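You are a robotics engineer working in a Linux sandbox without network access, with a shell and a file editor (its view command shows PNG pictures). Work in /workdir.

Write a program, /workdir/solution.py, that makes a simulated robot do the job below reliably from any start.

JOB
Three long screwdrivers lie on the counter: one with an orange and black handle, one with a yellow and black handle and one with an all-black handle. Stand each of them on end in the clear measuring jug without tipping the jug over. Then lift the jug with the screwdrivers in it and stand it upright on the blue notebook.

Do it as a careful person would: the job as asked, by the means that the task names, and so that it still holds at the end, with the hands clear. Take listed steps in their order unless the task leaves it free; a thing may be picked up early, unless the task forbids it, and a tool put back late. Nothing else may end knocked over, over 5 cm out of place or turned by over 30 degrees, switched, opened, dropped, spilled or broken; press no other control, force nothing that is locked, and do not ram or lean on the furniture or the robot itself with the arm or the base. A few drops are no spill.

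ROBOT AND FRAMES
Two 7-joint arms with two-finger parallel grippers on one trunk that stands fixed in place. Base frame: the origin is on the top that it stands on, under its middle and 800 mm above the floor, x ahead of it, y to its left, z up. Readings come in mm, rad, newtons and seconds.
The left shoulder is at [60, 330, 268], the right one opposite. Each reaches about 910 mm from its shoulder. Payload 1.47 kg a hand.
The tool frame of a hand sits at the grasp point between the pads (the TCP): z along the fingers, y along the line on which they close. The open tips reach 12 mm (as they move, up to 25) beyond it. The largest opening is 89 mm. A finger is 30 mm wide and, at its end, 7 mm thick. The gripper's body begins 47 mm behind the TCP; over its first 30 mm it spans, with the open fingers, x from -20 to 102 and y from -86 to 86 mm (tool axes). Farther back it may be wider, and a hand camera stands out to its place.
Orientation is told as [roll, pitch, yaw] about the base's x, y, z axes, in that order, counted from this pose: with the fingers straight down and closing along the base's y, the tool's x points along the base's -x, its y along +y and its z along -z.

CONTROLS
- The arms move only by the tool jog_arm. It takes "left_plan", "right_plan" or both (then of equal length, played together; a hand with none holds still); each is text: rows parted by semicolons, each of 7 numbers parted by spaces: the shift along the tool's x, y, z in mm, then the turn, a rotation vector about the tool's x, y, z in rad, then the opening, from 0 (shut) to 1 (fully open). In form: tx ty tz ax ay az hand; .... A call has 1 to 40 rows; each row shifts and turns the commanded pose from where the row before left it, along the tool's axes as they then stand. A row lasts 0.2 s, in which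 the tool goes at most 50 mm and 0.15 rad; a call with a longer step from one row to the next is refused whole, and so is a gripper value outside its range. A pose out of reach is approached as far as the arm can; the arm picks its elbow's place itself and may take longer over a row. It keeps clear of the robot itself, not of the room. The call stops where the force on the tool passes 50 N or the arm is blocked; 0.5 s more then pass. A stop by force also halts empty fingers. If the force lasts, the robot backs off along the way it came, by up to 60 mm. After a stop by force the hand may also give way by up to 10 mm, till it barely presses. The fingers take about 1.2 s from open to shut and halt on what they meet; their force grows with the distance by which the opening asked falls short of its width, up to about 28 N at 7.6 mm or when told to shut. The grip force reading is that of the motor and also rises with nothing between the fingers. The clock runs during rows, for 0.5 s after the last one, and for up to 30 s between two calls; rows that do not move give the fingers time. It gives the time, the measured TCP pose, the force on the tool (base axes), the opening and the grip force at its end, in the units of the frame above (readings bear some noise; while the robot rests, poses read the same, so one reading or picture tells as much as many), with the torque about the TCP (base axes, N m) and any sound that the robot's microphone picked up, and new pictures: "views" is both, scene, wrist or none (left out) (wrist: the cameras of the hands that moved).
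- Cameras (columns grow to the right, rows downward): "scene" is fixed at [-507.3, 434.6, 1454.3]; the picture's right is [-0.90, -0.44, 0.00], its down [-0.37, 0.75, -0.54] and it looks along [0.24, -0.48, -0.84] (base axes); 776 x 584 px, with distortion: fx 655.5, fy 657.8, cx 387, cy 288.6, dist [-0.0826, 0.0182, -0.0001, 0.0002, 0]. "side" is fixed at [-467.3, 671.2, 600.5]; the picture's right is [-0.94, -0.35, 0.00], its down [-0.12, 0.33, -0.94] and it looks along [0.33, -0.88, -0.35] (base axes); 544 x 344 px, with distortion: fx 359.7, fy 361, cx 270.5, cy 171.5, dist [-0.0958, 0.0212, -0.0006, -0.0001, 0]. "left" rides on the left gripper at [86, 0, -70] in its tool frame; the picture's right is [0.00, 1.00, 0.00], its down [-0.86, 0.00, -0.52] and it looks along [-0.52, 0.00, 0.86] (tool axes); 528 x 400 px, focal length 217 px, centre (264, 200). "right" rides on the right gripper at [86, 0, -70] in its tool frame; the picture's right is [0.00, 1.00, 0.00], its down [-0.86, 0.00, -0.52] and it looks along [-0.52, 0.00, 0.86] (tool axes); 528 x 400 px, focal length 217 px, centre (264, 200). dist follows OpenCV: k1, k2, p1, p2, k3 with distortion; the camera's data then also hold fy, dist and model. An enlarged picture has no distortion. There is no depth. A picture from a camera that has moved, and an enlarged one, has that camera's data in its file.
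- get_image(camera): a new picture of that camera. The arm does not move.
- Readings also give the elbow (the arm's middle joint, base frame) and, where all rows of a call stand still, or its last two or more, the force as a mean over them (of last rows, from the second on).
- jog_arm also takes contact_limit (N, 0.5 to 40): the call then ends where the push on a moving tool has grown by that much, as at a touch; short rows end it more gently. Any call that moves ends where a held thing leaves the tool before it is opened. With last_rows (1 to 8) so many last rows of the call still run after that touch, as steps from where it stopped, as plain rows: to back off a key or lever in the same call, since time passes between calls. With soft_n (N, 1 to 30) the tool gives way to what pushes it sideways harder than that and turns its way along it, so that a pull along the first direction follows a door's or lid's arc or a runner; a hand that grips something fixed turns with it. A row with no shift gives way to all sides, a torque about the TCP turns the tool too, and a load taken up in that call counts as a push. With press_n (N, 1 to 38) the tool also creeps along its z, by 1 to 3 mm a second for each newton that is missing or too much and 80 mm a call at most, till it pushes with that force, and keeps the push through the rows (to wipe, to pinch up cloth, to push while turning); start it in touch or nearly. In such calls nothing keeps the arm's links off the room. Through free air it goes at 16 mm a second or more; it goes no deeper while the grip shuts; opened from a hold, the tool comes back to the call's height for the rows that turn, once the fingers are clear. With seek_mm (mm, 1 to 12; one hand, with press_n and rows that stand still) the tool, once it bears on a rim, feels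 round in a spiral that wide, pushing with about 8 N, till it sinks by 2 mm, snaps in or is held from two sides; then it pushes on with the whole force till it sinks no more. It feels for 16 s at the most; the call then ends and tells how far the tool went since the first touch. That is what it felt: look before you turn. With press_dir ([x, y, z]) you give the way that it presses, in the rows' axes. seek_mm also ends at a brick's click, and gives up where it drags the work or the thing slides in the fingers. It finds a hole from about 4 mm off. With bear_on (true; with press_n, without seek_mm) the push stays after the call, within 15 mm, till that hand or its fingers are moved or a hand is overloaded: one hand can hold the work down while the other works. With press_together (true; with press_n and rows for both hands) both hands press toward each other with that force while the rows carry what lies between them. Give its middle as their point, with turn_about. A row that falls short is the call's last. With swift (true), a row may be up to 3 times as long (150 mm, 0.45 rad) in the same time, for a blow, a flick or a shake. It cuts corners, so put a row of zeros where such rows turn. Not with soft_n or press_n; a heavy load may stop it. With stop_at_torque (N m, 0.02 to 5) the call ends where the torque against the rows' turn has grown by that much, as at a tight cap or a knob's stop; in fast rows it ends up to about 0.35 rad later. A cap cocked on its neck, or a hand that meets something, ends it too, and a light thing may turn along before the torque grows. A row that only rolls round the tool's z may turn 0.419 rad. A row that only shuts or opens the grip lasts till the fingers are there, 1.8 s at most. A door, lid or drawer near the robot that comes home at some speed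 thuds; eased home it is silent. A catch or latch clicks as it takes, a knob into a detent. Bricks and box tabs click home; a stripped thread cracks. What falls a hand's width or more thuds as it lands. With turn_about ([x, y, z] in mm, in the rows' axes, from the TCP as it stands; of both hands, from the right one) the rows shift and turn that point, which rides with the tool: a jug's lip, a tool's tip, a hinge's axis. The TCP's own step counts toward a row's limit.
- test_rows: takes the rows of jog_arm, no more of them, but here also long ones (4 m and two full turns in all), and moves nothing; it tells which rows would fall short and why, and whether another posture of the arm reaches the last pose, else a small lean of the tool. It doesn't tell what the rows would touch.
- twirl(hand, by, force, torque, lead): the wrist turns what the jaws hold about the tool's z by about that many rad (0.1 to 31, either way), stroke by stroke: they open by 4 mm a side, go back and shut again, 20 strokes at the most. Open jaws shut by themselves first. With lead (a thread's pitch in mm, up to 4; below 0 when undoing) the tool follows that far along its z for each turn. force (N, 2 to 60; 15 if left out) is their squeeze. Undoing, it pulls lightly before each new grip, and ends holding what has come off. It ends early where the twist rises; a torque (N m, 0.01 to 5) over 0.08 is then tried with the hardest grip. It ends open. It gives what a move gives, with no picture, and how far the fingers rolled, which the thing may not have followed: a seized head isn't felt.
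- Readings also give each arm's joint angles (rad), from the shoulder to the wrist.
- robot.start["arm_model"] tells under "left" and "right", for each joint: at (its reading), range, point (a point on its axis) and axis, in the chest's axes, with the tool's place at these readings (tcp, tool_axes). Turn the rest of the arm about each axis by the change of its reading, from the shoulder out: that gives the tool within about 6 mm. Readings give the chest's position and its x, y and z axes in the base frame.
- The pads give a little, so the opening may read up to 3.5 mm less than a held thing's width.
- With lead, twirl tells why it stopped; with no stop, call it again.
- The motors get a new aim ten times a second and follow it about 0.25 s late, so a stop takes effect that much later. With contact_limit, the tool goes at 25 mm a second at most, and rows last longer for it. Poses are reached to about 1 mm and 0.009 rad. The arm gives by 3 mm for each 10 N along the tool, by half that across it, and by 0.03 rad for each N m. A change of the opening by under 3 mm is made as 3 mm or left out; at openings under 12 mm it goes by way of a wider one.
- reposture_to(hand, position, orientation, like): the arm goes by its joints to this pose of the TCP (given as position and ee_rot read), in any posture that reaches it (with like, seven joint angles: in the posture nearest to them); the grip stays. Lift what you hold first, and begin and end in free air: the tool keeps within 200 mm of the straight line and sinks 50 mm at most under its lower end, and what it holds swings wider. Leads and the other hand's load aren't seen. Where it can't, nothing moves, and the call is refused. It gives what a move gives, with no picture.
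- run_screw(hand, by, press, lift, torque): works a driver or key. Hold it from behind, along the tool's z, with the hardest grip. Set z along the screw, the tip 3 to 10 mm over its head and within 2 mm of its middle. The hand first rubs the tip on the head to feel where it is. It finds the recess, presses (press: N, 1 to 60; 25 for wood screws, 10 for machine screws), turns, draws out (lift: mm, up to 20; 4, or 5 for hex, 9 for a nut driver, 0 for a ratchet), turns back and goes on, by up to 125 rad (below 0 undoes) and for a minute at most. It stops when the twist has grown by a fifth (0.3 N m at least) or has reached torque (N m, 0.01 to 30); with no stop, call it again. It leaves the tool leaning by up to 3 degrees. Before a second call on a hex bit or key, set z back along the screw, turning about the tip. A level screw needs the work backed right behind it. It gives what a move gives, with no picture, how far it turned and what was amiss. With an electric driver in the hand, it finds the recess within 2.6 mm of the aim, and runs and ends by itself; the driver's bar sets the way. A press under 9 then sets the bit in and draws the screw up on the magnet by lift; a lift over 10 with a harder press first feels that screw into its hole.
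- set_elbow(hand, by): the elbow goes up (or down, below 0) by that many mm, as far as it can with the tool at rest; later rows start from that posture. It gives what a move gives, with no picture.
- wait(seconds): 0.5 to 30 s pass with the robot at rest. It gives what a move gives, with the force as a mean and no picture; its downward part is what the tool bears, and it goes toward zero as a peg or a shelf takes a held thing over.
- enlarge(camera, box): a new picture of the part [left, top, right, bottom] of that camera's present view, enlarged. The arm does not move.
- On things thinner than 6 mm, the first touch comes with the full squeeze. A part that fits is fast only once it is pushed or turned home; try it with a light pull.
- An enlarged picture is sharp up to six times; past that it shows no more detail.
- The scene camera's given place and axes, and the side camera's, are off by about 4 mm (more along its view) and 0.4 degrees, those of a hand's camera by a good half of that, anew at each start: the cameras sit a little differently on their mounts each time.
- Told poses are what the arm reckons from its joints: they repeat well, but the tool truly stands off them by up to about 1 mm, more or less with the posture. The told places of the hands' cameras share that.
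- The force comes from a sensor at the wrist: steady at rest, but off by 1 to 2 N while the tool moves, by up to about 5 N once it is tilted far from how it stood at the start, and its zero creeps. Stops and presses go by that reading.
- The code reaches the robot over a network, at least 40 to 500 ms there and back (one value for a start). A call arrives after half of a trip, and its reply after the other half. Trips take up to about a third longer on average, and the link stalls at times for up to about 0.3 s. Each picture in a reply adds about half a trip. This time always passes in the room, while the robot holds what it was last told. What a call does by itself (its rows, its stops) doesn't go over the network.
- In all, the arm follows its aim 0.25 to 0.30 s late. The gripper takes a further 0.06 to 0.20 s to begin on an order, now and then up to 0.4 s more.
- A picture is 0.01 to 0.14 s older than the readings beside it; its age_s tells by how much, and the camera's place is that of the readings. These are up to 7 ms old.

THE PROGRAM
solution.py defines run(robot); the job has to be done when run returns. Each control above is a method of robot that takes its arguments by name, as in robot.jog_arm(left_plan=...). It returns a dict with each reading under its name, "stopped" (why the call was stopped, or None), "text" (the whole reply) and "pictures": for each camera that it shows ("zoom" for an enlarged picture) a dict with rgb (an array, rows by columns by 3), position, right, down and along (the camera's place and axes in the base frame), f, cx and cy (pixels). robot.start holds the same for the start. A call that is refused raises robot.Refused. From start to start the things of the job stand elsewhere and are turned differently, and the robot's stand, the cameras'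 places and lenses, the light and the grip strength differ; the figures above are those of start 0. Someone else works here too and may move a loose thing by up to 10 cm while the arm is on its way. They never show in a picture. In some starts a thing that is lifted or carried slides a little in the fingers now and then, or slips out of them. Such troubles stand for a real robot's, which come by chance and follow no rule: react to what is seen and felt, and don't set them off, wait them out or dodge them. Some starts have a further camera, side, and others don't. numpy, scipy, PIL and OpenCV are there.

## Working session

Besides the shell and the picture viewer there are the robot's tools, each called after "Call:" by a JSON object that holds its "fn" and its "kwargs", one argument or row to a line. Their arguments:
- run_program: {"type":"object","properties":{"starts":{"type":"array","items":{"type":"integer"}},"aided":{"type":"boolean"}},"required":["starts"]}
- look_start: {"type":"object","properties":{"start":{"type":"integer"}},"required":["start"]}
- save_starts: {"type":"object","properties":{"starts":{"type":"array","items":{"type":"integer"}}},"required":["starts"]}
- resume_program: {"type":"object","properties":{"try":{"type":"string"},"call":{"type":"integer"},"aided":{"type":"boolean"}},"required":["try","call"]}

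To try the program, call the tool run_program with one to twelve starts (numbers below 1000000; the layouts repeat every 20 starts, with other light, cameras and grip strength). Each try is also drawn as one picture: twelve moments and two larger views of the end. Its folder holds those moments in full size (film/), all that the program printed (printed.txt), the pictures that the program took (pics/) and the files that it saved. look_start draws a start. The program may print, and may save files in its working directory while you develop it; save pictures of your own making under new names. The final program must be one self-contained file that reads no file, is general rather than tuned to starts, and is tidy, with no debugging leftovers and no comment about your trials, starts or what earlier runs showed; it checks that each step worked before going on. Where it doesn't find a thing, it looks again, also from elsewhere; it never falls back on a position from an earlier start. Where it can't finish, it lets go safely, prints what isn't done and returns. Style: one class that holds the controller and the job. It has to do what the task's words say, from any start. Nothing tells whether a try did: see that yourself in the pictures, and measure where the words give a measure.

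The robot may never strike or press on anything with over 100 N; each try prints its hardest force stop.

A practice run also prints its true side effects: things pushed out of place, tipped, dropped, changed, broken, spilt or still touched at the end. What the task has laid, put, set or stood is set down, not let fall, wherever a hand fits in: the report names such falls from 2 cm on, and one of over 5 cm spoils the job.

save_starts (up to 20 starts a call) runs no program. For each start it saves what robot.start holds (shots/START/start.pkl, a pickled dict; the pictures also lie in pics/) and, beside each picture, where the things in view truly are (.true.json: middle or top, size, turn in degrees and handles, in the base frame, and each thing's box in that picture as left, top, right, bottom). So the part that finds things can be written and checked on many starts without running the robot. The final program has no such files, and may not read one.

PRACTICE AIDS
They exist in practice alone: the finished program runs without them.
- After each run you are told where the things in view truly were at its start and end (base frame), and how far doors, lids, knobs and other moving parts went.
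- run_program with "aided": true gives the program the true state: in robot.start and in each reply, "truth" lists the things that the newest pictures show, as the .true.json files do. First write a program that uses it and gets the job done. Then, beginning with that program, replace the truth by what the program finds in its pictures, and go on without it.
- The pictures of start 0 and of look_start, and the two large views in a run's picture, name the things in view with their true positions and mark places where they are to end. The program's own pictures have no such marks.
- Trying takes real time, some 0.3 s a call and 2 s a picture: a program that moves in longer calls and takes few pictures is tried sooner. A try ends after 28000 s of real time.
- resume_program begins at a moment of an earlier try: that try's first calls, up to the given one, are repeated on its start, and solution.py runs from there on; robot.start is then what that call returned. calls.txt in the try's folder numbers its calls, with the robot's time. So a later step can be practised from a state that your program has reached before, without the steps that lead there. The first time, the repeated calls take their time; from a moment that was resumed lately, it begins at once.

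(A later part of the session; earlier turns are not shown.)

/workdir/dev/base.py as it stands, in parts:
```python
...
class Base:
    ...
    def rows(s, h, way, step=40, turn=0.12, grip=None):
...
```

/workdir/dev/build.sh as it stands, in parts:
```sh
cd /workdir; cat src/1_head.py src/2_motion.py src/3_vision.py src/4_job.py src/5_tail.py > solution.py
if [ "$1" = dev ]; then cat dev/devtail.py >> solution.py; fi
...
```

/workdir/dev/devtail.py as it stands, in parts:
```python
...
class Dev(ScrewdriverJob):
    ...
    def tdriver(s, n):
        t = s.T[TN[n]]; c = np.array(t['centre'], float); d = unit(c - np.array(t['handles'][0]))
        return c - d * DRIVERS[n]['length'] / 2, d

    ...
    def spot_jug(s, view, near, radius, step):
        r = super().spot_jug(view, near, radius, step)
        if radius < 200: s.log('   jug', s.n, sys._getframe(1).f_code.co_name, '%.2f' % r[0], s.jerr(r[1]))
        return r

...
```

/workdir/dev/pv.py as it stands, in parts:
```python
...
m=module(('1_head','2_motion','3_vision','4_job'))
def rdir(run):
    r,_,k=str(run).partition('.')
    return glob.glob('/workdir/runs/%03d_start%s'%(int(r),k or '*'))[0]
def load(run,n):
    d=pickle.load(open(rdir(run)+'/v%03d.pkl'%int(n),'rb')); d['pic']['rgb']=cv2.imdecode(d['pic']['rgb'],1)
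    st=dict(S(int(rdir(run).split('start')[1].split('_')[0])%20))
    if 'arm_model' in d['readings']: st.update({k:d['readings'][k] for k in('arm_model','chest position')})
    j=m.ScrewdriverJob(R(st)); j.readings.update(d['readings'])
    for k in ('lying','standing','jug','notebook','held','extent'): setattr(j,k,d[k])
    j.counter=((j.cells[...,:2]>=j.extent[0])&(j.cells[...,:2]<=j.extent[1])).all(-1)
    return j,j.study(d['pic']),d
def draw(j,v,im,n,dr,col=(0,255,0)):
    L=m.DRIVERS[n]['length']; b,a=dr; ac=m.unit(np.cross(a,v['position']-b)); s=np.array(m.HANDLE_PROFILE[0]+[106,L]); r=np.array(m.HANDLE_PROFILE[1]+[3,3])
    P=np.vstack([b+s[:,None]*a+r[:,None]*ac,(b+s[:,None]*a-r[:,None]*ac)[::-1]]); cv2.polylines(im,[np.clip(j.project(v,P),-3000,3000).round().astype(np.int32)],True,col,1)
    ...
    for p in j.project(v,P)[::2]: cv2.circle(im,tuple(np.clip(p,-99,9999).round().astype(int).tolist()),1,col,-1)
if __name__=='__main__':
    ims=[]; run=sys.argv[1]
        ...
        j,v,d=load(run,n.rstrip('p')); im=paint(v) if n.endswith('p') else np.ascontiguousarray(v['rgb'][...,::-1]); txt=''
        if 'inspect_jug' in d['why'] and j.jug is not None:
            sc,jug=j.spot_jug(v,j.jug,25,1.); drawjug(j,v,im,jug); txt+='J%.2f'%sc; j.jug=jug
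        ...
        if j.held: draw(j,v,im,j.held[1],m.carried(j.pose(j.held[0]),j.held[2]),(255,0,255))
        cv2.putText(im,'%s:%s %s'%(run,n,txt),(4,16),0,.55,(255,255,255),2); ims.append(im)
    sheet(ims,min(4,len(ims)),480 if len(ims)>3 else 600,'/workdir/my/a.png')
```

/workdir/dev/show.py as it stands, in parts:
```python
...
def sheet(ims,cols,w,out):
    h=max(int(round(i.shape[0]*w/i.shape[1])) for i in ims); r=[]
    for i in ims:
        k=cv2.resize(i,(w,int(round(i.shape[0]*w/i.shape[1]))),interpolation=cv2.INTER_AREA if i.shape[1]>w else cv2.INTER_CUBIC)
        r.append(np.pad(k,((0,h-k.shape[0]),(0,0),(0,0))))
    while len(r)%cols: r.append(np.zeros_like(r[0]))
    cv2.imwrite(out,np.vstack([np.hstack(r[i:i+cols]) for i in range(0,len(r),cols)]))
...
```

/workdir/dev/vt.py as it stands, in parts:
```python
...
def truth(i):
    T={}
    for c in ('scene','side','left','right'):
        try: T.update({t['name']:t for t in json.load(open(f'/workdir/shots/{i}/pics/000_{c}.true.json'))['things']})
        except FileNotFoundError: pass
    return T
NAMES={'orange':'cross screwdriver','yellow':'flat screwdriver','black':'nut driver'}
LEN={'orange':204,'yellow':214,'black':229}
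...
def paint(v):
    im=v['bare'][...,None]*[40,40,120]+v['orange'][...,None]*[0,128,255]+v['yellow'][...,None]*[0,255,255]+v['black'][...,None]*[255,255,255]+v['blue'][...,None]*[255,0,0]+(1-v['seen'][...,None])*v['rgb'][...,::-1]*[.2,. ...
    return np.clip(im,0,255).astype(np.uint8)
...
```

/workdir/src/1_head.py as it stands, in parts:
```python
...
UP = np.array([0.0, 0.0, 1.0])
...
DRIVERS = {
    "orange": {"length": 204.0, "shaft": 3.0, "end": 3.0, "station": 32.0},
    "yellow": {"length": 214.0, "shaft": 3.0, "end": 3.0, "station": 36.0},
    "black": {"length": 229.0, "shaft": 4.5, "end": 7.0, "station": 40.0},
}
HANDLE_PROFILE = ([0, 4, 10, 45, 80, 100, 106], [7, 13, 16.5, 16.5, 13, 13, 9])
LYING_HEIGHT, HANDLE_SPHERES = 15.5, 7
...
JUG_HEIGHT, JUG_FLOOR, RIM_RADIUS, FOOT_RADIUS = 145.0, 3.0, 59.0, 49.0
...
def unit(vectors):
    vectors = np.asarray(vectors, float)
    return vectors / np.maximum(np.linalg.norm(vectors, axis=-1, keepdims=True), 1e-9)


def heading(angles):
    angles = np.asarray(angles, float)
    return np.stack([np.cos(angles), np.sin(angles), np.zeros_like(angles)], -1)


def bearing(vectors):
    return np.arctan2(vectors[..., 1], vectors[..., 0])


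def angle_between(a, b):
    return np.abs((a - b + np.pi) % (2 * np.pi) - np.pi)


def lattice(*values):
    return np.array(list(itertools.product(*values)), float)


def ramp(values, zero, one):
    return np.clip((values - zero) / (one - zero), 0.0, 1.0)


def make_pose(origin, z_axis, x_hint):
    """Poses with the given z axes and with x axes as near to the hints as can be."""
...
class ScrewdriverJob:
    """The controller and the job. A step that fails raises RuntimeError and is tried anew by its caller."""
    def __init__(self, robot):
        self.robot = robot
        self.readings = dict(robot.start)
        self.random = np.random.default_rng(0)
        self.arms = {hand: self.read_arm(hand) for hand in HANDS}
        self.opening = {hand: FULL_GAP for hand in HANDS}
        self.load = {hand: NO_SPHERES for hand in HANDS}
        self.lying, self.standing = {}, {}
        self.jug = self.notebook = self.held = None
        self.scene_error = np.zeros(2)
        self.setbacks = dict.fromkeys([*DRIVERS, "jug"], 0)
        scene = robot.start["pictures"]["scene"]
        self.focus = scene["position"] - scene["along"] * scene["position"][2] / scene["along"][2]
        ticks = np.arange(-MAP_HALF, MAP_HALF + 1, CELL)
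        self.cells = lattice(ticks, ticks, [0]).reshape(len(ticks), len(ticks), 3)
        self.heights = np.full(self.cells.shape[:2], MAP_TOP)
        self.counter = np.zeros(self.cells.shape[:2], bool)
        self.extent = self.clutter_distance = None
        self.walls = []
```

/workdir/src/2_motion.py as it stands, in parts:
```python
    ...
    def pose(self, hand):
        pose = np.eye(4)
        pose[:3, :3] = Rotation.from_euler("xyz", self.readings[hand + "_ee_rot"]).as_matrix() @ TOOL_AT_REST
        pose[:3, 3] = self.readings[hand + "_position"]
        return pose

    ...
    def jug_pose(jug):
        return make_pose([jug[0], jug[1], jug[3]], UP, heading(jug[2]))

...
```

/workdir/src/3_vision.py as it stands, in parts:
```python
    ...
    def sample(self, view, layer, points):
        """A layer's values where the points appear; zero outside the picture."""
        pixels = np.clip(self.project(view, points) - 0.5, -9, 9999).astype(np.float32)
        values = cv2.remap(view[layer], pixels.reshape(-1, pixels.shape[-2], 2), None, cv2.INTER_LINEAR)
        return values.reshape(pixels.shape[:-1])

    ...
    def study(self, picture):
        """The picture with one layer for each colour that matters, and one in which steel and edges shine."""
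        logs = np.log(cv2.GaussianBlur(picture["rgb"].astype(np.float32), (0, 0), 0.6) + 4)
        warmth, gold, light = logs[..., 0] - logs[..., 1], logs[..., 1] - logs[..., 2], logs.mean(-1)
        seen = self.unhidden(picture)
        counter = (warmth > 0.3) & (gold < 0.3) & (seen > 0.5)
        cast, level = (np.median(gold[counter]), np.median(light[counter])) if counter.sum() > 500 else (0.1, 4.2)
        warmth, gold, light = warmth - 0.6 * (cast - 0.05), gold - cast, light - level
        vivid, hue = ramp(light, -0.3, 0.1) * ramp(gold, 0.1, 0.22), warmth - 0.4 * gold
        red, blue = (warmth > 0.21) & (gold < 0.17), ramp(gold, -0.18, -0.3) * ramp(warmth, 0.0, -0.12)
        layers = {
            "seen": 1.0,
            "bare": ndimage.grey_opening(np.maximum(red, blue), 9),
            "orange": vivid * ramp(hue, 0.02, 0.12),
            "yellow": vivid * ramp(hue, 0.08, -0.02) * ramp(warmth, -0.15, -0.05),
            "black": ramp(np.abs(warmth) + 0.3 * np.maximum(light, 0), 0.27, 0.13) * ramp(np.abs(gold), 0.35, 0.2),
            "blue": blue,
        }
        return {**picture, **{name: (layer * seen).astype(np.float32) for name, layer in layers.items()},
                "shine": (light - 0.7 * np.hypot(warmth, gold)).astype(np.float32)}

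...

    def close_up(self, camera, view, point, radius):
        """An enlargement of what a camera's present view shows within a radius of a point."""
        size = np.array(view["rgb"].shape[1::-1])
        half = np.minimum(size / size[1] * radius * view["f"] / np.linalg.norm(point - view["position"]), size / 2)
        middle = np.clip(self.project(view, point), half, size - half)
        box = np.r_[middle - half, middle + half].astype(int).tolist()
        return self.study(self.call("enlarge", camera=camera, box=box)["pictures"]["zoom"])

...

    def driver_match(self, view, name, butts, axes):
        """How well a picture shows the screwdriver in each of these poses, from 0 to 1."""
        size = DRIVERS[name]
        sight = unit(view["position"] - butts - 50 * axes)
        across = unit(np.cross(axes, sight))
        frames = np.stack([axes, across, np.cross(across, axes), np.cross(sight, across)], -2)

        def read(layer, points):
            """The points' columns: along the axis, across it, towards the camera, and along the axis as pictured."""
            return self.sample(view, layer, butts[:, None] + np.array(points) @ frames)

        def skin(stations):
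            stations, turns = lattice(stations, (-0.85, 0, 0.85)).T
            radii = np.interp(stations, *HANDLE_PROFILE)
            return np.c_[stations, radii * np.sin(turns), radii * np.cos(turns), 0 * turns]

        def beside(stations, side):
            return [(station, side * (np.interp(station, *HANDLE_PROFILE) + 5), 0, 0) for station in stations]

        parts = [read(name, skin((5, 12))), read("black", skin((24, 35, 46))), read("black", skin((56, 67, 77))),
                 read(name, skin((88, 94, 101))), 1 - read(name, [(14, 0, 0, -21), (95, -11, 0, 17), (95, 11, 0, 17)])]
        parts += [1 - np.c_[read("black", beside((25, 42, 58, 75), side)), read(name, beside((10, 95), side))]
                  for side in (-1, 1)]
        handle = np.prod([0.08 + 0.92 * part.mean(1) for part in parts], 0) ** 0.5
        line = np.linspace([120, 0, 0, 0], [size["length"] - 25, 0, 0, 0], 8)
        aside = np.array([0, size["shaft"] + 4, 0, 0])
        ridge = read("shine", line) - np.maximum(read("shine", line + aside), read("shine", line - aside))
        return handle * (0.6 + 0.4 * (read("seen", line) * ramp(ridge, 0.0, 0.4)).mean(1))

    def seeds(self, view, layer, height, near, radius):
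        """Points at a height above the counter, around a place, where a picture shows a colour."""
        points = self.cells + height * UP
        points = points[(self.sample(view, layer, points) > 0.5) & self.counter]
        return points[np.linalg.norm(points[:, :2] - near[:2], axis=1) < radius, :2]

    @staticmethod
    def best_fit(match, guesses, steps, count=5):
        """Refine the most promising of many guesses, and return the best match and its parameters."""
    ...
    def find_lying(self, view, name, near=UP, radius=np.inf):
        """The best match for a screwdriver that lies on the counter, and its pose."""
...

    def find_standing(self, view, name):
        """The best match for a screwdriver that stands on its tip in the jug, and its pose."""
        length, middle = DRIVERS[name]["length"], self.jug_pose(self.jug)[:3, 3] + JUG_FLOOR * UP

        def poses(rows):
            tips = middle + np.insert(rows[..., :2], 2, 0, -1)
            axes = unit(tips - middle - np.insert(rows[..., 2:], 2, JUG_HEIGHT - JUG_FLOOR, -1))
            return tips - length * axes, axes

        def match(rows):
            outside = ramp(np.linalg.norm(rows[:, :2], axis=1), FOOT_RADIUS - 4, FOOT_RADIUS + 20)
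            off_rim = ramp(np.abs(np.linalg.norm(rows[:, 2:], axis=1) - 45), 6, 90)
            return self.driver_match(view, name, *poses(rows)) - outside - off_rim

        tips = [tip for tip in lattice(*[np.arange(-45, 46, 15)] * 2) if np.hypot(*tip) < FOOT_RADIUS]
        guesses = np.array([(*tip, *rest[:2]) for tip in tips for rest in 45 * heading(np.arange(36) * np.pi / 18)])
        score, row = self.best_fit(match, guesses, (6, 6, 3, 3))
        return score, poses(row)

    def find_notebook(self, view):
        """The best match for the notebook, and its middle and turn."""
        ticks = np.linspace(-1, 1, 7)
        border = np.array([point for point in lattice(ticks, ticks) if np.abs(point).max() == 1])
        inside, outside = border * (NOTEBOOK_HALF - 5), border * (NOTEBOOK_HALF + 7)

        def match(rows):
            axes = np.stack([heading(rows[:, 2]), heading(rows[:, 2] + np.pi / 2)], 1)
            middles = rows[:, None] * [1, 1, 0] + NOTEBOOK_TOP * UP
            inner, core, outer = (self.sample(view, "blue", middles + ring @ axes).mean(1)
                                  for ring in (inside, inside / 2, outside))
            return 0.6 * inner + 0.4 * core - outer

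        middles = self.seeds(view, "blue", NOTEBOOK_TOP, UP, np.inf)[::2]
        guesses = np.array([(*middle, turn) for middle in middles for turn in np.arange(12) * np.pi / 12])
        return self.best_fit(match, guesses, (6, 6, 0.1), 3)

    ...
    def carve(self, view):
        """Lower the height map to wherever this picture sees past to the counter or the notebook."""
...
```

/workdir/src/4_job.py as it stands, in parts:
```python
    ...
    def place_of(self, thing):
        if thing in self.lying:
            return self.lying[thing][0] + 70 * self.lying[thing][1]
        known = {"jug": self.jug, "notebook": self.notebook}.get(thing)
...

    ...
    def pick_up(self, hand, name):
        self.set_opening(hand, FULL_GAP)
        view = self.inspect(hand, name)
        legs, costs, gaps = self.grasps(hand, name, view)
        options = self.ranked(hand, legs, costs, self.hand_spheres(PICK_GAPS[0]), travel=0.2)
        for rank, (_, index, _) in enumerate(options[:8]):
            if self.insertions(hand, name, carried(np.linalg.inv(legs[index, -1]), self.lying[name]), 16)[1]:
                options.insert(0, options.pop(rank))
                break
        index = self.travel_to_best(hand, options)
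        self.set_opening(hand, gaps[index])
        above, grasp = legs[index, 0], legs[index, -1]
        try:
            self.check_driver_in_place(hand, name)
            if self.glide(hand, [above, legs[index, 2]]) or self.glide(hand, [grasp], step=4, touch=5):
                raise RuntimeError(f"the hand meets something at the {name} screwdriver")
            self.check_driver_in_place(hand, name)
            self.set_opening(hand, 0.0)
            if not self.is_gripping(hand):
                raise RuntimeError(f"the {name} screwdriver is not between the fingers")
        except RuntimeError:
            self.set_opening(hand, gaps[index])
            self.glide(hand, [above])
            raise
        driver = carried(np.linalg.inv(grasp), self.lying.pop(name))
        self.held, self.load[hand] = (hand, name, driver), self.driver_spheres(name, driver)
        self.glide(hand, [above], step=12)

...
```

```bash
cd /workdir && cp -r src src_v1 && python - <<'E'
s=open('src/1_head.py').read()
s=s.replace("HANDLE_PROFILE = ([0, 4, 10, 45, 80, 100, 106], [7, 13, 16.5, 16.5, 13, 13, 9])","HANDLE_PROFILE = ([0, 2, 6, 12, 55, 70, 83, 98, 104, 107], [4, 10, 14.5, 16.7, 16.3, 14.5, 12.5, 13.5, 12, 5])")
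open('src/1_head.py','w').write(s)
s=open('src/3_vision.py').read()
a=s.index('    def driver_match'); b=s.index('    def seeds')
s=s[:a]+'''    def driver_match(self, view, name, butts, axes):
        """How well a picture shows the screwdriver in each of these poses, from 0 to 1."""
        size = DRIVERS[name]
        frames = make_pose(butts, axes, view["position"] - butts)[:, :3, :3].swapaxes(1, 2)
        camera = (frames @ (view["position"] - butts)[..., None]).swapaxes(1, 2)

        def read(layer, points):
            """The points' columns: towards the camera, across the axis, and along it."""
            return self.sample(view, layer, butts[:, None] + points @ frames)

        def skin(layer, stations, turns=(-0.85, 0, 0.85)):
            """The share of a colour on the handle, as far as it faces the camera there."""
            stations, turns = lattice(stations, turns).T
            slopes = np.interp(stations + 0.5, *HANDLE_PROFILE) - np.interp(stations - 0.5, *HANDLE_PROFILE)
            points = heading(turns) * np.interp(stations, *HANDLE_PROFILE)[:, None] + stations[:, None] * UP
            facing = ramp((unit(heading(turns) - slopes[:, None] * UP) * unit(camera - points)).sum(-1), 0.15, 0.55)
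            return ((read(layer, points) * facing).sum(1) + 0.5) / (facing.sum(1) + 0.7)

        def beside(stations, side):
            return np.array([(0, side * (np.interp(station, *HANDLE_PROFILE) + 5), station) for station in stations])

        def beyond(station, radius, turns):
            onward = np.cross(unit(camera - station * UP), [0, 1, 0])
            return station * UP + radius * (np.cos(turns)[:, None] * onward + np.sin(turns)[:, None] * [0, 1, 0])

        ends = np.hstack([beyond(15, -21.5, np.array([-0.8, 0, 0.8])), beyond(95, 18.5, np.array([-0.7, 0.7]))])
        parts = [skin(name, (3.5, 10), np.arange(7) * 2 * np.pi / 7), skin("black", (25, 36, 47)),
                 skin("black", (57, 67, 77)), skin(name, (89, 96, 103)), 1 - read(name, ends).mean(1)]
        parts += [1 - np.c_[read("black", beside((28, 44, 60, 75), side)), read(name, beside((12, 95), side))].mean(1)
                  for side in (-1, 1)]
        handle = np.prod(0.08 + 0.92 * np.array(parts), 0) ** 0.5
        line, aside = np.linspace(120 * UP, (size["length"] - 25) * UP, 8), np.array([0, size["shaft"] + 4, 0])
        ridge = read("shine", line) - np.maximum(read("shine", line + aside), read("shine", line - aside))
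        return handle * (0.6 + 0.4 * (read("seen", line) * ramp(ridge, 0.0, 0.4)).mean(1))

'''+s[b:]
a=s.index('    def find_standing'); b=s.index('    def find_notebook')
s=s[:a]+'''    def find_standing(self, view, name):
        """The best match for a screwdriver that stands on its tip in the jug, and its pose."""
        length, middle = DRIVERS[name]["length"], self.jug_pose(self.jug)[:3, 3] + JUG_FLOOR * UP

        def poses(rows):
            tips = middle + np.insert(rows[..., :2], 2, 0, -1)
            axes = unit(tips - middle - np.insert(rows[..., 2:], 2, JUG_HEIGHT - JUG_FLOOR, -1))
            return tips - length * axes, axes

        def match(rows):
            outside = ramp(np.linalg.norm(rows.reshape(-1, 2, 2), axis=2), FOOT_RADIUS - 1, FOOT_RADIUS + 20).sum(1)
            return self.driver_match(view, name, *poses(rows)) - outside

        tips, rests = ([spot for spot in lattice(*[np.arange(-45, 46, step)] * 2) if np.hypot(*spot) < FOOT_RADIUS]
                       for step in (15, 6))
        score, row = self.best_fit(match, np.array([(*tip, *rest) for tip in tips for rest in rests]), (6, 6, 3, 3))
        return score, poses(row)

'''+s[b:]
open('src/3_vision.py','w').write(s)
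E
cat > dev/ev.py <<'E'
from pv import *
import os
def items(pat):
    for d in sorted(glob.glob('/workdir/runs/'+pat)):
        r=os.path.basename(d); run='%d.%s'%(int(r[:3]),r.split('start')[1])
        if not os.path.exists(d+'/log.txt'): continue
        for f in sorted(glob.glob(d+'/v*.pkl')):
            yield run,int(f[-7:-4]),f
def meta(f):
    d=pickle.load(open(f,'rb')); return d
def td(d,n):
    t=d['T'][NAMES[n]]; c=np.array(t['centre'],float); a=m.unit(c-np.array(t['handles'][0])); return c-a*LEN[n]/2,a
if __name__=='__main__':
    kind=sys.argv[1]; ims=[]
    for run,n,f in items(sys.argv[2]):
        d=meta(f)
        if kind=='stand' and d['why']==['inspect_jug','close_up'] and d['standing']:
            j,v,d=load(run,n); sc,jug=j.spot_jug(v,j.jug,25,1.)
            if sc>.33: j.jug=jug
            im=np.ascontiguousarray(v['rgb'][...,::-1]); txt=''
            for nm in m.DRIVERS:
                sc,dr=j.find_standing(v,nm); txt+=' %s%.2f'%(nm[0].upper() if nm in j.standing else nm[0],sc)
                if sc>.25: draw(j,v,im,nm,dr)
            print(run,n,txt,flush=True); cv2.putText(im,'%s:%s %s'%(run,n,txt),(4,20),0,.7,(255,255,255),2); ims.append(im)
        if kind=='hover' and 'check_driver_in_place' in d['why']:
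            j,v,d=load(run,n); T=j.pose(d['cam'])[:3,3]; nm=min(j.lying,key=lambda k:np.linalg.norm(j.place_of(k)-T)); b,a=j.lying[nm]
            sc,dr=j.find_lying(v,nm,b+50*a,130); B,A=td(d,nm); e=B+50*A-dr[0]-50*dr[1]; e0=B+50*A-b-50*a
            print(run,n,nm,'z%.0f flip%+.0f'%(T[2],np.sign(j.pose(d['cam'])[:3,0]@a)),'%.2f'%sc,'err along %.0f lat %.0f ang %.0f'%(e@A,e@np.cross(m.UP,A),np.degrees(m.angle_between(m.bearing(A),m.bearing(dr[1])))),'| belief %.0f %.0f tz %.0f'%(e0@A,e0@np.cross(m.UP,A),(B+50*A)[2]),flush=True)
    if ims: sheet(ims,6,330,'/workdir/my/a.png')
E
cd dev; (python ev.py hover '006*' > /tmp/hover.txt &) ; time python ev.py stand '006*' >/dev/null; cat /tmp/hover.txt
```

```text
6.0 14 yellow z122 flip+1 0.94 err along -3 lat -0 ang 0 | belief 4 4 tz 15
6.0 27 yellow z117 flip+1 0.94 err along -4 lat 0 ang 0 | belief -2 -2 tz 15
6.0 42 orange z116 flip-1 0.36 err along 12 lat 1 ang 0 | belief 1 5 tz 15
6.0 45 orange z30 flip-1 0.35 err along 13 lat -0 ang 2 | belief 1 5 tz 15
6.0 59 orange z115 flip-1 0.37 err along 12 lat 2 ang 3 | belief -0 4 tz 15
6.0 72 black z116 flip+1 0.86 err along -2 lat -0 ang 2 | belief -3 -2 tz 15
6.0 75 black z31 flip+1 0.68 err along -1 lat 0 ang 1 | belief -3 -2 tz 15
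6.0 98 yellow z116 flip+1 0.94 err along -4 lat -0 ang 0 | belief -5 1 tz 15
6.0 101 yellow z31 flip+1 0.72 err along -2 lat -1 ang 2 | belief -5 1 tz 15
6.0 125 orange z115 flip-1 0.35 err along 12 lat 2 ang 3 | belief 1 5 tz 15
6.0 128 orange z30 flip-1 0.35 err along 13 lat -0 ang 1 | belief 1 5 tz 15
6.0 136 orange z115 flip-1 0.36 err along 12 lat 2 ang 3 | belief 0 4 tz 15
6.0 139 orange z30 flip-1 0.33 err along 13 lat 2 ang 0 | belief 0 4 tz 15
6.0 147 orange z115 flip-1 0.34 err along 8 lat 0 ang 4 | belief 0 5 tz 15
6.0 156 orange z120 flip+1 0.85 err along -0 lat -2 ang 0 | belief 1 -6 tz 15
6.0 159 orange z34 flip+1 0.67 err along -1 lat -2 ang 1 | belief 1 -6 tz 15
6.10 15 orange z117 flip+1 0.90 err along 4 lat 3 ang 1 | belief 3 3 tz 15
6.10 18 orange z32 flip+1 0.80 err along 5 lat 2 ang 0 | belief 3 3 tz 15
6.10 43 black z113 flip+1 0.74 err along -2 lat 1 ang 0 | belief -0 -3 tz 15
6.10 46 black z27 flip+1 0.63 err along 2 lat 1 ang 1 | belief -0 -3 tz 15
6.10 71 yellow z120 flip+1 0.56 err along 2 lat 3 ang 0 | belief 1 -4 tz 15
6.10 74 yellow z36 flip+1 0.63 err along 6 lat 1 ang 1 | belief 1 -4 tz 15
6.12 13 black z116 flip-1 0.67 err along 3 lat 1 ang 1 | belief 0 -1 tz 15
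6.12 16 black z31 flip-1 0.40 err along 1 lat 5 ang 1 | belief 0 -1 tz 15
6.12 29 black z117 flip-1 0.69 err along 4 lat 2 ang 0 | belief 2 3 tz 15
6.12 32 black z31 flip-1 0.44 err along 15 lat 1 ang 0 | belief 2 3 tz 15
6.12 47 yellow z117 flip-1 0.50 err along 5 lat 1 ang 1 | belief 1 -2 tz 15
6.12 50 yellow z33 flip-1 0.31 err along -12 lat -0 ang 171 | belief 1 -2 tz 15
6.12 66 yellow z122 flip+1 0.77 err along 1 lat -3 ang 2 | belief 1 -2 tz 15
6.12 69 yellow z38 flip+1 0.69 err along 3 lat -2 ang 0 | belief 1 -2 tz 15
6.12 95 orange z120 flip-1 0.69 err along 5 lat 0 ang 1 | belief 0 0 tz 15
6.12 98 orange z35 flip-1 0.31 err along 6 lat 2 ang 0 | belief 0 0 tz 15
6.12 106 orange z122 flip-1 0.61 err along 6 lat 2 ang 0 | belief -1 -2 tz 15
6.12 116 black z117 flip-1 0.68 err along 3 lat 2 ang 0 | belief 1 -0 tz 15
6.12 119 black z31 flip-1 0.42 err along 10 lat 4 ang 1 | belief 1 -0 tz 15
6.12 129 black z116 flip-1 0.64 err along 6 lat 1 ang 1 | belief 2 2 tz 15
6.12 132 black z31 flip-1 0.42 err along 12 lat 1 ang 1 | belief 2 2 tz 15
6.12 145 orange z122 flip-1 0.63 err along 5 lat 2 ang 1 | belief 2 -0 tz 15
6.12 148 orange z36 flip-1 0.23 err along 7 lat -5 ang 8 | belief 2 -0 tz 15
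6.12 175 black z117 flip-1 0.57 err along 4 lat 1 ang 1 | belief 1 1 tz 15
6.12 178 black z31 flip-1 0.42 err along 1 lat 5 ang 1 | belief 1 1 tz 15
6.12 186 black z116 flip-1 0.56 err along 4 lat 2 ang 0 | belief 3 1 tz 15
6.12 189 black z32 flip-1 0.39 err along 5 lat 5 ang 1 | belief 3 1 tz 15
6.12 197 black z116 flip-1 0.56 err along 4 lat 2 ang 0 | belief 4 2 tz 15
6.12 200 black z31 flip-1 0.39 err along 24 lat 3 ang 0 | belief 4 2 tz 15
6.16 16 black z116 flip-1 0.85 err along -0 lat 3 ang 1 | belief 2 3 tz 15
6.16 19 black z32 flip-1 0.45 err along 9 lat 2 ang 1 | belief 2 3 tz 15
6.16 36 black z116 flip-1 0.87 err along -1 lat 2 ang 0 | belief 2 3 tz 15
6.16 39 black z32 flip-1 0.50 err along 10 lat 2 ang 1 | belief 2 3 tz 15
6.16 64 yellow z121 flip+1 0.86 err along 2 lat 1 ang 1 | belief -3 -0 tz 15
6.16 67 yellow z37 flip+1 0.69 err along 4 lat -0 ang 1 | belief -3 -0 tz 15
6.16 97 orange z120 flip+1 0.73 err along 4 lat -0 ang 1 | belief 1 -1 tz 15
6.16 100 orange z35 flip+1 0.67 err along 4 lat -1 ang 0 | belief 1 -1 tz 15
6.19 13 yellow z116 flip-1 0.81 err along 6 lat 1 ang 1 | belief -1 2 tz 15
6.19 16 yellow z32 flip-1 0.36 err along 7 lat 2 ang 1 | belief -1 2 tz 15
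6.19 29 yellow z116 flip-1 0.79 err along 8 lat 1 ang 1 | belief 1 3 tz 15
6.19 32 yellow z31 flip-1 0.34 err along 6 lat 2 ang 0 | belief 1 3 tz 15
6.19 45 orange z121 flip-1 0.51 err along 5 lat 2 ang 0 | belief -0 -0 tz 20
6.19 48 orange z37 flip-1 0.30 err along -16 lat 7 ang 0 | belief -0 -0 tz 20
6.19 62 orange z121 flip+1 0.80 err along 3 lat -3 ang 0 | belief 1 -0 tz 20
6.19 65 orange z37 flip+1 0.65 err along 6 lat -1 ang 1 | belief 1 -0 tz 20
6.19 89 black z118 flip+1 0.90 err along 1 lat -0 ang 0 | belief -1 -1 tz 15
6.19 92 black z33 flip+1 0.78 err along 2 lat -2 ang 0 | belief -1 -1 tz 15
6.19 134 yellow z121 flip+1 0.92 err along 2 lat -2 ang 0 | belief 1 0 tz 15
6.19 137 yellow z37 flip+1 0.71 err along 4 lat -2 ang 0 | belief 1 0 tz 15
6.3 16 orange z113 flip-1 0.43 err along 4 lat -3 ang 2 | belief 1 -1 tz 15
6.3 19 orange z29 flip-1 0.40 err along 1 lat 1 ang 0 | belief 1 -1 tz 15
6.3 43 yellow z121 flip+1 0.63 err along -0 lat 2 ang 1 | belief 2 3 tz 15
6.3 46 yellow z36 flip+1 0.61 err along 3 lat 1 ang 0 | belief 2 3 tz 15
6.3 114 black z116 flip-1 0.68 err along 7 lat -1 ang 1 | belief -0 -1 tz 15
6.3 139 black z117 flip+1 0.69 err along 2 lat -0 ang 1 | belief 3 -2 tz 15
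6.3 142 black z100 flip+1 0.69 err along 2 lat -1 ang 1 | belief 3 -2 tz 15
6.3 155 black z116 flip-1 0.65 err along 6 lat -2 ang 1 | belief 4 -2 tz 15
6.3 158 black z78 flip-1 0.63 err along 9 lat -2 ang 1 | belief 4 -2 tz 15
6.3 205 black z117 flip-1 0.63 err along 9 lat -1 ang 1 | belief 2 -3 tz 15
6.3 216 black z116 flip-1 0.69 err along 6 lat -1 ang 0 | belief 2 -2 tz 15
6.3 303 black z117 flip+1 0.77 err along 2 lat -1 ang 0 | belief 2 -3 tz 15
6.3 306 black z78 flip+1 0.80 err along 3 lat -0 ang 0 | belief 2 -3 tz 15
6.6 14 black z121 flip-1 0.90 err along 4 lat 0 ang 0 | belief 1 -1 tz 15
6.6 17 black z37 flip-1 0.59 err along 9 lat -2 ang 1 | belief 1 -1 tz 15
6.6 31 black z122 flip+1 0.84 err along 1 lat -0 ang 0 | belief 1 -1 tz 15
6.6 34 black z36 flip+1 0.69 err along 2 lat 1 ang 1 | belief 1 -1 tz 15
6.6 65 orange z122 flip-1 0.39 err along 7 lat -1 ang 0 | belief 2 -1 tz 16
6.6 68 orange z37 flip-1 0.25 err along -11 lat -4 ang 173 | belief 2 -1 tz 16
6.6 100 yellow z112 flip+1 0.71 err along 0 lat -0 ang 1 | belief 1 -1 tz 15
6.6 103 yellow z28 flip+1 0.57 err along 3 lat -2 ang 1 | belief 1 -1 tz 15
6.7 13 orange z121 flip-1 0.52 err along 3 lat 0 ang 4 | belief 1 -1 tz 22
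6.7 16 orange z36 flip-1 0.24 err along -53 lat -4 ang 177 | belief 1 -1 tz 22
6.7 30 orange z121 flip+1 0.60 err along 4 lat -3 ang 4 | belief 2 -3 tz 22
6.7 33 orange z36 flip+1 0.56 err along 8 lat -3 ang 4 | belief 2 -3 tz 22
6.7 80 black z117 flip-1 0.75 err along 1 lat 1 ang 2 | belief -1 1 tz 15
6.7 83 black z33 flip-1 0.49 err along 7 lat -0 ang 0 | belief -1 1 tz 15
6.7 93 black z116 flip-1 0.70 err along 4 lat 1 ang 1 | belief -1 -0 tz 15
6.7 96 black z32 flip-1 0.45 err along -15 lat 2 ang 0 | belief -1 -0 tz 15
6.7 118 black z117 flip-1 0.74 err along 2 lat 1 ang 0 | belief -2 1 tz 15
6.7 121 black z31 flip-1 0.47 err along 7 lat 0 ang 1 | belief -2 1 tz 15
6.7 130 black z117 flip-1 0.70 err along 3 lat 1 ang 0 | belief -1 1 tz 15
6.7 133 black z32 flip-1 0.46 err along -7 lat 1 ang 0 | belief -1 1 tz 15
6.7 161 black z117 flip-1 0.72 err along 2 lat 1 ang 1 | belief -2 0 tz 15
6.7 164 black z31 flip-1 0.44 err along -15 lat 2 ang 1 | belief -2 0 tz 15
6.7 174 black z116 flip-1 0.71 err along 2 lat 1 ang 1 | belief 1 -1 tz 15
6.7 177 black z31 flip-1 0.46 err along -19 lat 1 ang 1 | belief 1 -1 tz 15
real	0m22.683s
user	0m22.286s
sys	0m0.208s
```

View /workdir/my/a.png

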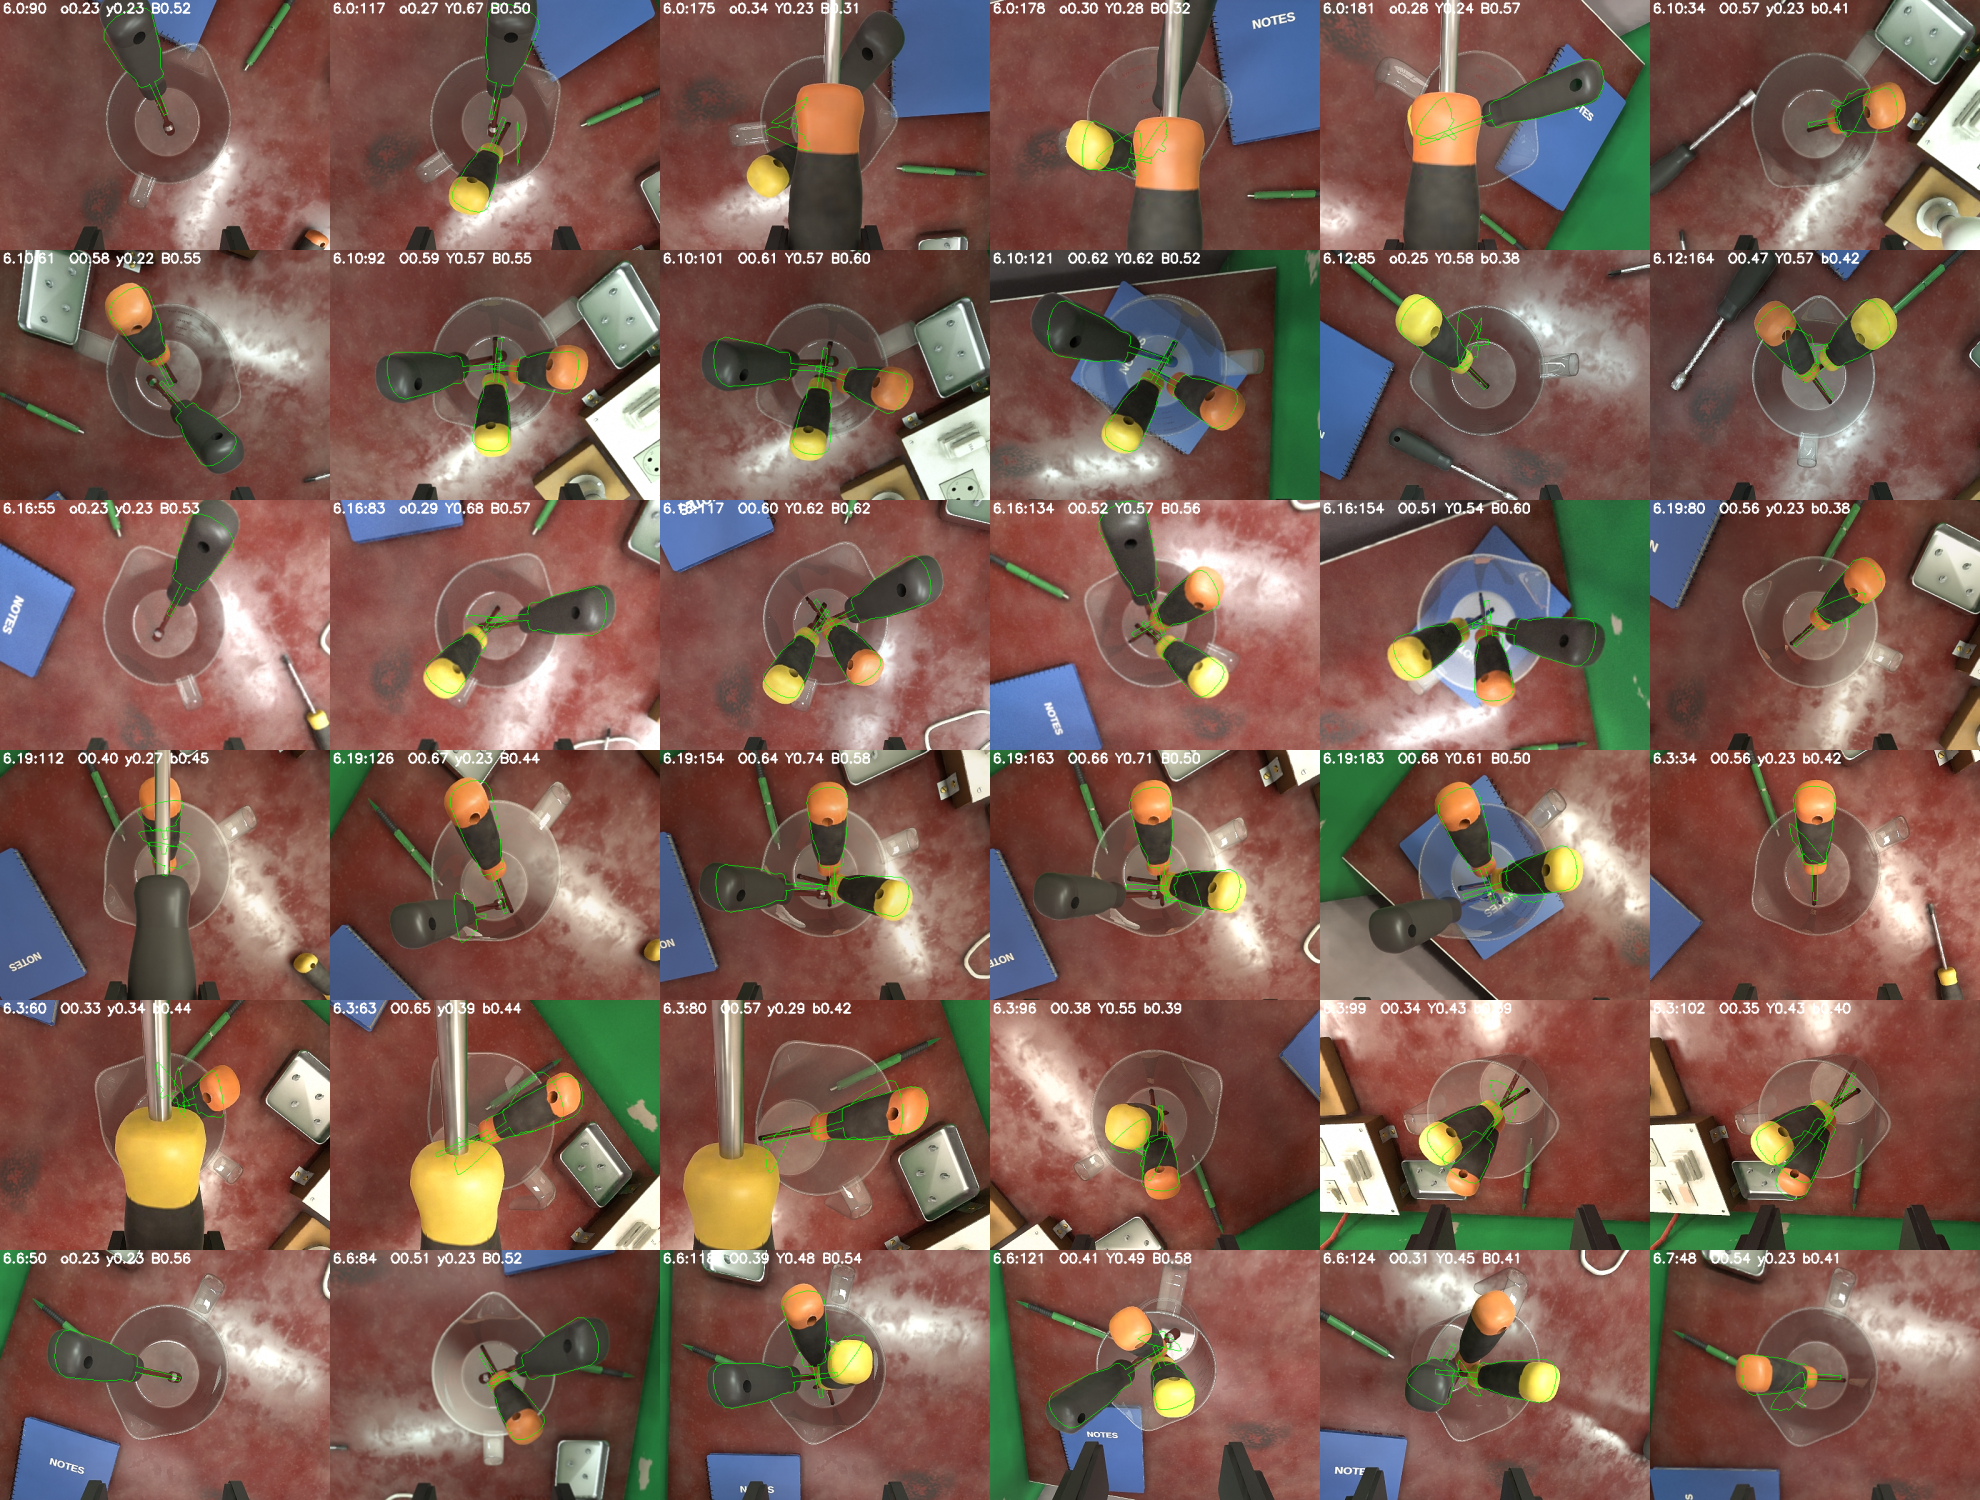

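```bash
cd /workdir && python dev/pv.py 6.0 42 42p 6.6:65 65p 6.3:16 16p 6.12:47 47p
```

```text
(no output)
```

View /workdir/my/a.png

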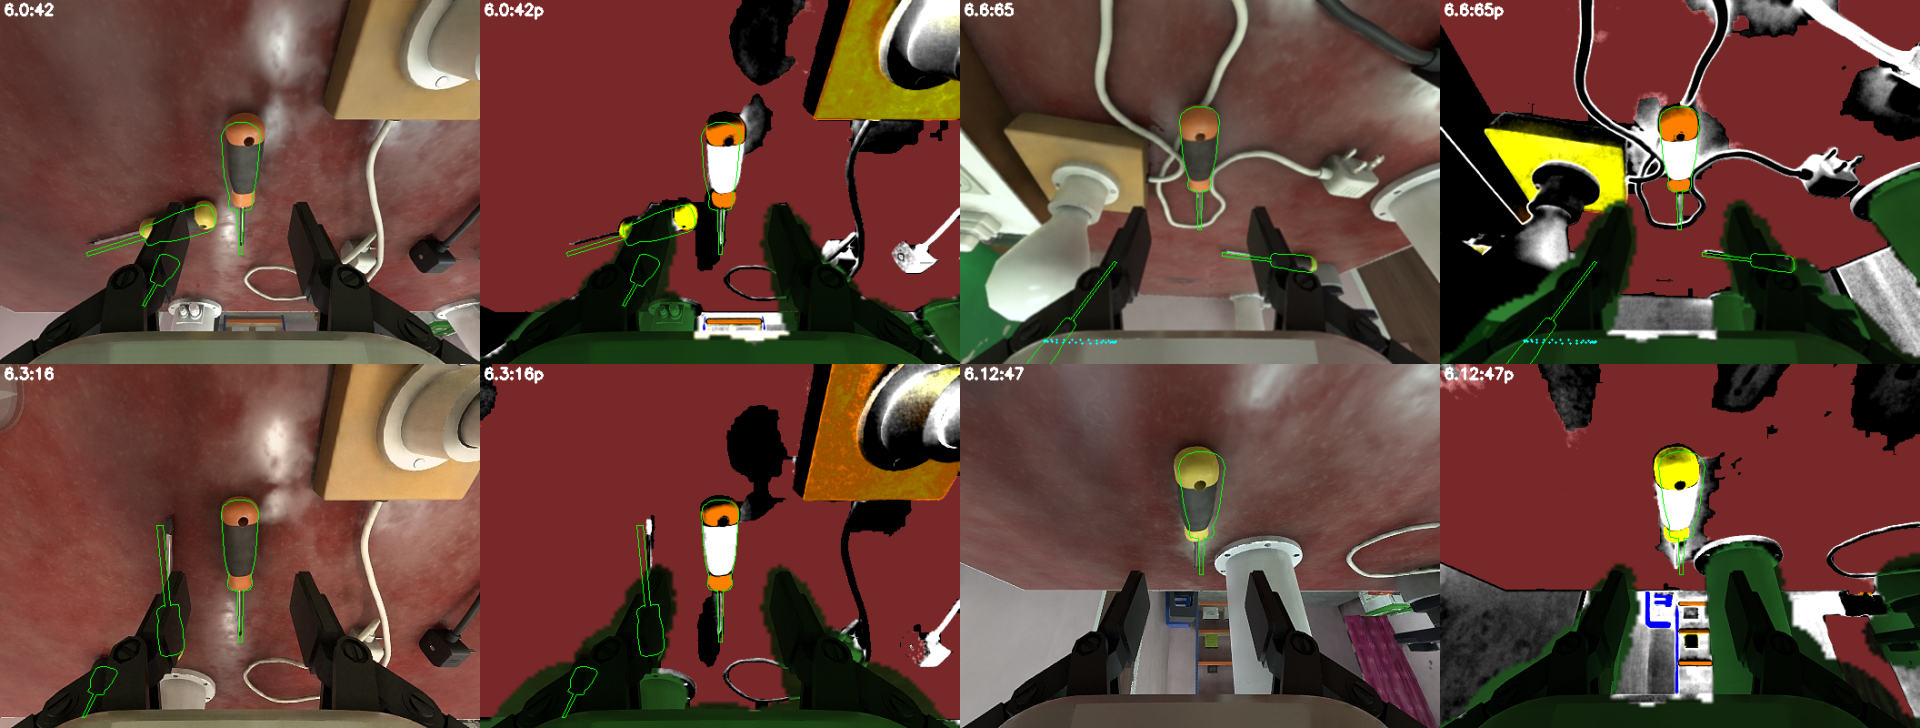

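```bash
cd /workdir/dev && cat > ev2.py <<'E'
from ev import *
def q(x): return np.percentile(x,[0,10,50,90,100]).round(2) if len(x) else '-'
kind=sys.argv[1]
if kind=='hover':
    out={}
    for run,n,f in items(sys.argv[2]):
        d=meta(f)
        if 'check_driver_in_place' not in d['why']: continue
        j,v,d=load(run,n); T=j.pose(d['cam'])[:3,3]; nm=min(j.lying,key=lambda k:np.linalg.norm(j.place_of(k)-T)); b,a=j.lying[nm]
        if T[2]<100: continue
        sc,dr=j.find_lying(v,nm,b+50*a,130); B,A=td(d,nm); e=B+50*A-dr[0]-50*dr[1]
        out.setdefault((np.sign(j.pose(d['cam'])[:3,0]@a),nm=='black'),[]).append((sc,e@A,e@np.cross(m.UP,A),np.degrees(m.angle_between(m.bearing(A),m.bearing(dr[1])))))
    for k,x in out.items(): x=np.array(x); print(k,len(x),*[q(c) for c in x.T])
if kind=='start':
    out={}; t0=time.time()
    for i in range(20):
        s=S(i); T=truth(i); j=m.ScrewdriverJob(R(s)); V={c:j.study(s['pictures'][c]) for c in('left','right','scene')}
        for v in V.values(): j.carve(v)
        for c,v in V.items():
            for nm in m.DRIVERS:
                sc,dr=j.find_lying(v,nm); B,A=tdriver(T,nm); e=np.linalg.norm((B+50*A-dr[0]-50*dr[1])[:2]); ok=e<25 and A@dr[1]>.9
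                out.setdefault((c=='scene',nm=='black',ok),[]).append(sc)
                if ok!=(sc>.42) and sc>.3 : print(i,c,nm,'%.2f'%sc,ok,round(e))
    for k in sorted(out): print('scene,black,ok',k,len(out[k]),q(out[k]))
    print(time.time()-t0)
if kind=='look':
    out={}
    for run,n,f in items(sys.argv[2]):
        d=meta(f)
        if d['why'][-1]!='look_at' or (n>130 and n%3): continue
        j,v,d=load(run,n)
        for nm in m.DRIVERS:
            if nm in j.standing or (j.held and j.held[1]==nm): continue
            sc,dr=j.find_lying(v,nm); B,A=td(d,nm); e=np.linalg.norm((B+50*A-dr[0]-50*dr[1])[:2]); ok=e<25 and A@dr[1]>.9
            out.setdefault((nm=='black',ok),[]).append((sc,e))
            if not ok and sc>.4: print(run,n,nm,'%.2f'%sc,round(e))
    for k in sorted(out): x=np.array(out[k]); print('black,ok',k,len(x),q(x[:,0]),q(x[:,1]))
E
sed -i 's/vivid, hue = ramp(light, -0.3, 0.1)/vivid, hue = ramp(light, -0.8, -0.35)/' ../src/3_vision.py
(python ev2.py start > /tmp/a.txt &) ; python ev2.py hover '006*'; python ev2.py look '006*'; cat /tmp/a.txt
```

```text
(np.float64(1.0), False) 14 [0.56 0.6  0.83 0.94 0.94] [-3.83 -3.46  1.91  3.96  5.15] [-3.06 -2.8  -0.43  2.25  3.  ] [0.   0.15 0.45 1.82 4.21]
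(np.float64(-1.0), False) 15 [0.46 0.49 0.58 0.83 0.93] [ 3.28  5.1   7.01 11.32 11.33] [-1.51 -0.47  1.56  2.33  2.69] [0.11 0.23 0.65 1.87 4.21]
(np.float64(1.0), True) 7 [0.69 0.69 0.77 0.88 0.9 ] [-2.11 -2.02  1.22  1.78  1.82] [-0.94 -0.89 -0.3   0.35  1.04] [0.24 0.27 0.39 1.28 1.68]
(np.float64(-1.0), True) 20 [0.56 0.56 0.69 0.85 0.9 ] [-1.07  1.03  3.78  6.46  8.94] [-1.58 -1.19  1.14  2.35  3.18] [0.03 0.11 0.55 1.11 1.65]
6.3 252 black 0.43 908
6.7 26 black 0.77 916
black,ok (False, np.False_) 75 [0.11 0.12 0.16 0.28 0.35] [  3.37  86.46 309.34 621.25 903.88]
black,ok (False, np.True_) 91 [0.21 0.47 0.79 0.94 0.95] [ 0.3   1.81  3.45  7.41 13.48]
black,ok (True, np.False_) 44 [0.16 0.21 0.27 0.36 0.77] [   2.83  151.3   531.63  913.48 1099.08]
black,ok (True, np.True_) 51 [0.34 0.56 0.79 0.89 0.94] [0.16 0.94 3.01 6.59 9.3 ]
10 left black 0.41 True 4
19 left orange 0.33 True 4
scene,black,ok (False, False, np.False_) 23 [0.   0.   0.   0.19 0.28]
scene,black,ok (False, False, np.True_) 57 [0.23 0.44 0.74 0.94 0.95]
scene,black,ok (False, True, np.False_) 25 [0.   0.   0.23 0.33 0.39]
scene,black,ok (False, True, np.True_) 15 [0.41 0.53 0.81 0.91 0.94]
scene,black,ok (True, False, np.False_) 1 [0.24 0.24 0.24 0.24 0.24]
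scene,black,ok (True, False, np.True_) 39 [0.49 0.69 0.88 0.94 0.96]
scene,black,ok (True, True, np.False_) 5 [0.21 0.23 0.27 0.36 0.4 ]
scene,black,ok (True, True, np.True_) 15 [0.49 0.58 0.77 0.89 0.93]
39.354939699172974
```

```bash
cd /workdir/dev && python - <<'E'
from ev import *
ims=[]
for run,n in (('6.7',26),('6.3',252)):
    j,v,d=load(run,n); sc,dr=j.find_lying(v,'black'); print(dr,v['position'],td(d,'black'))
    for im in (np.ascontiguousarray(v['rgb'][...,::-1]),paint(v)):
        draw(j,v,im,'black',dr); ims.append(im)
sheet(ims,4,480,'/workdir/my/a.png')
E
```

```text
(array([ 451.44, -291.27,   15.5 ]), array([-0.99,  0.1 ,  0.  ])) [296.2  55.  345.9] (array([ 41.49, 609.72,  15.  ]), array([ 0.42, -0.91,  0.  ]))
(array([ 495.9 , -391.03,   15.5 ]), array([-1.  ,  0.06,  0.  ])) [659.7   0.  399.3] (array([158.03, 431.84,  15.  ]), array([-0.86,  0.52,  0.  ]))
```

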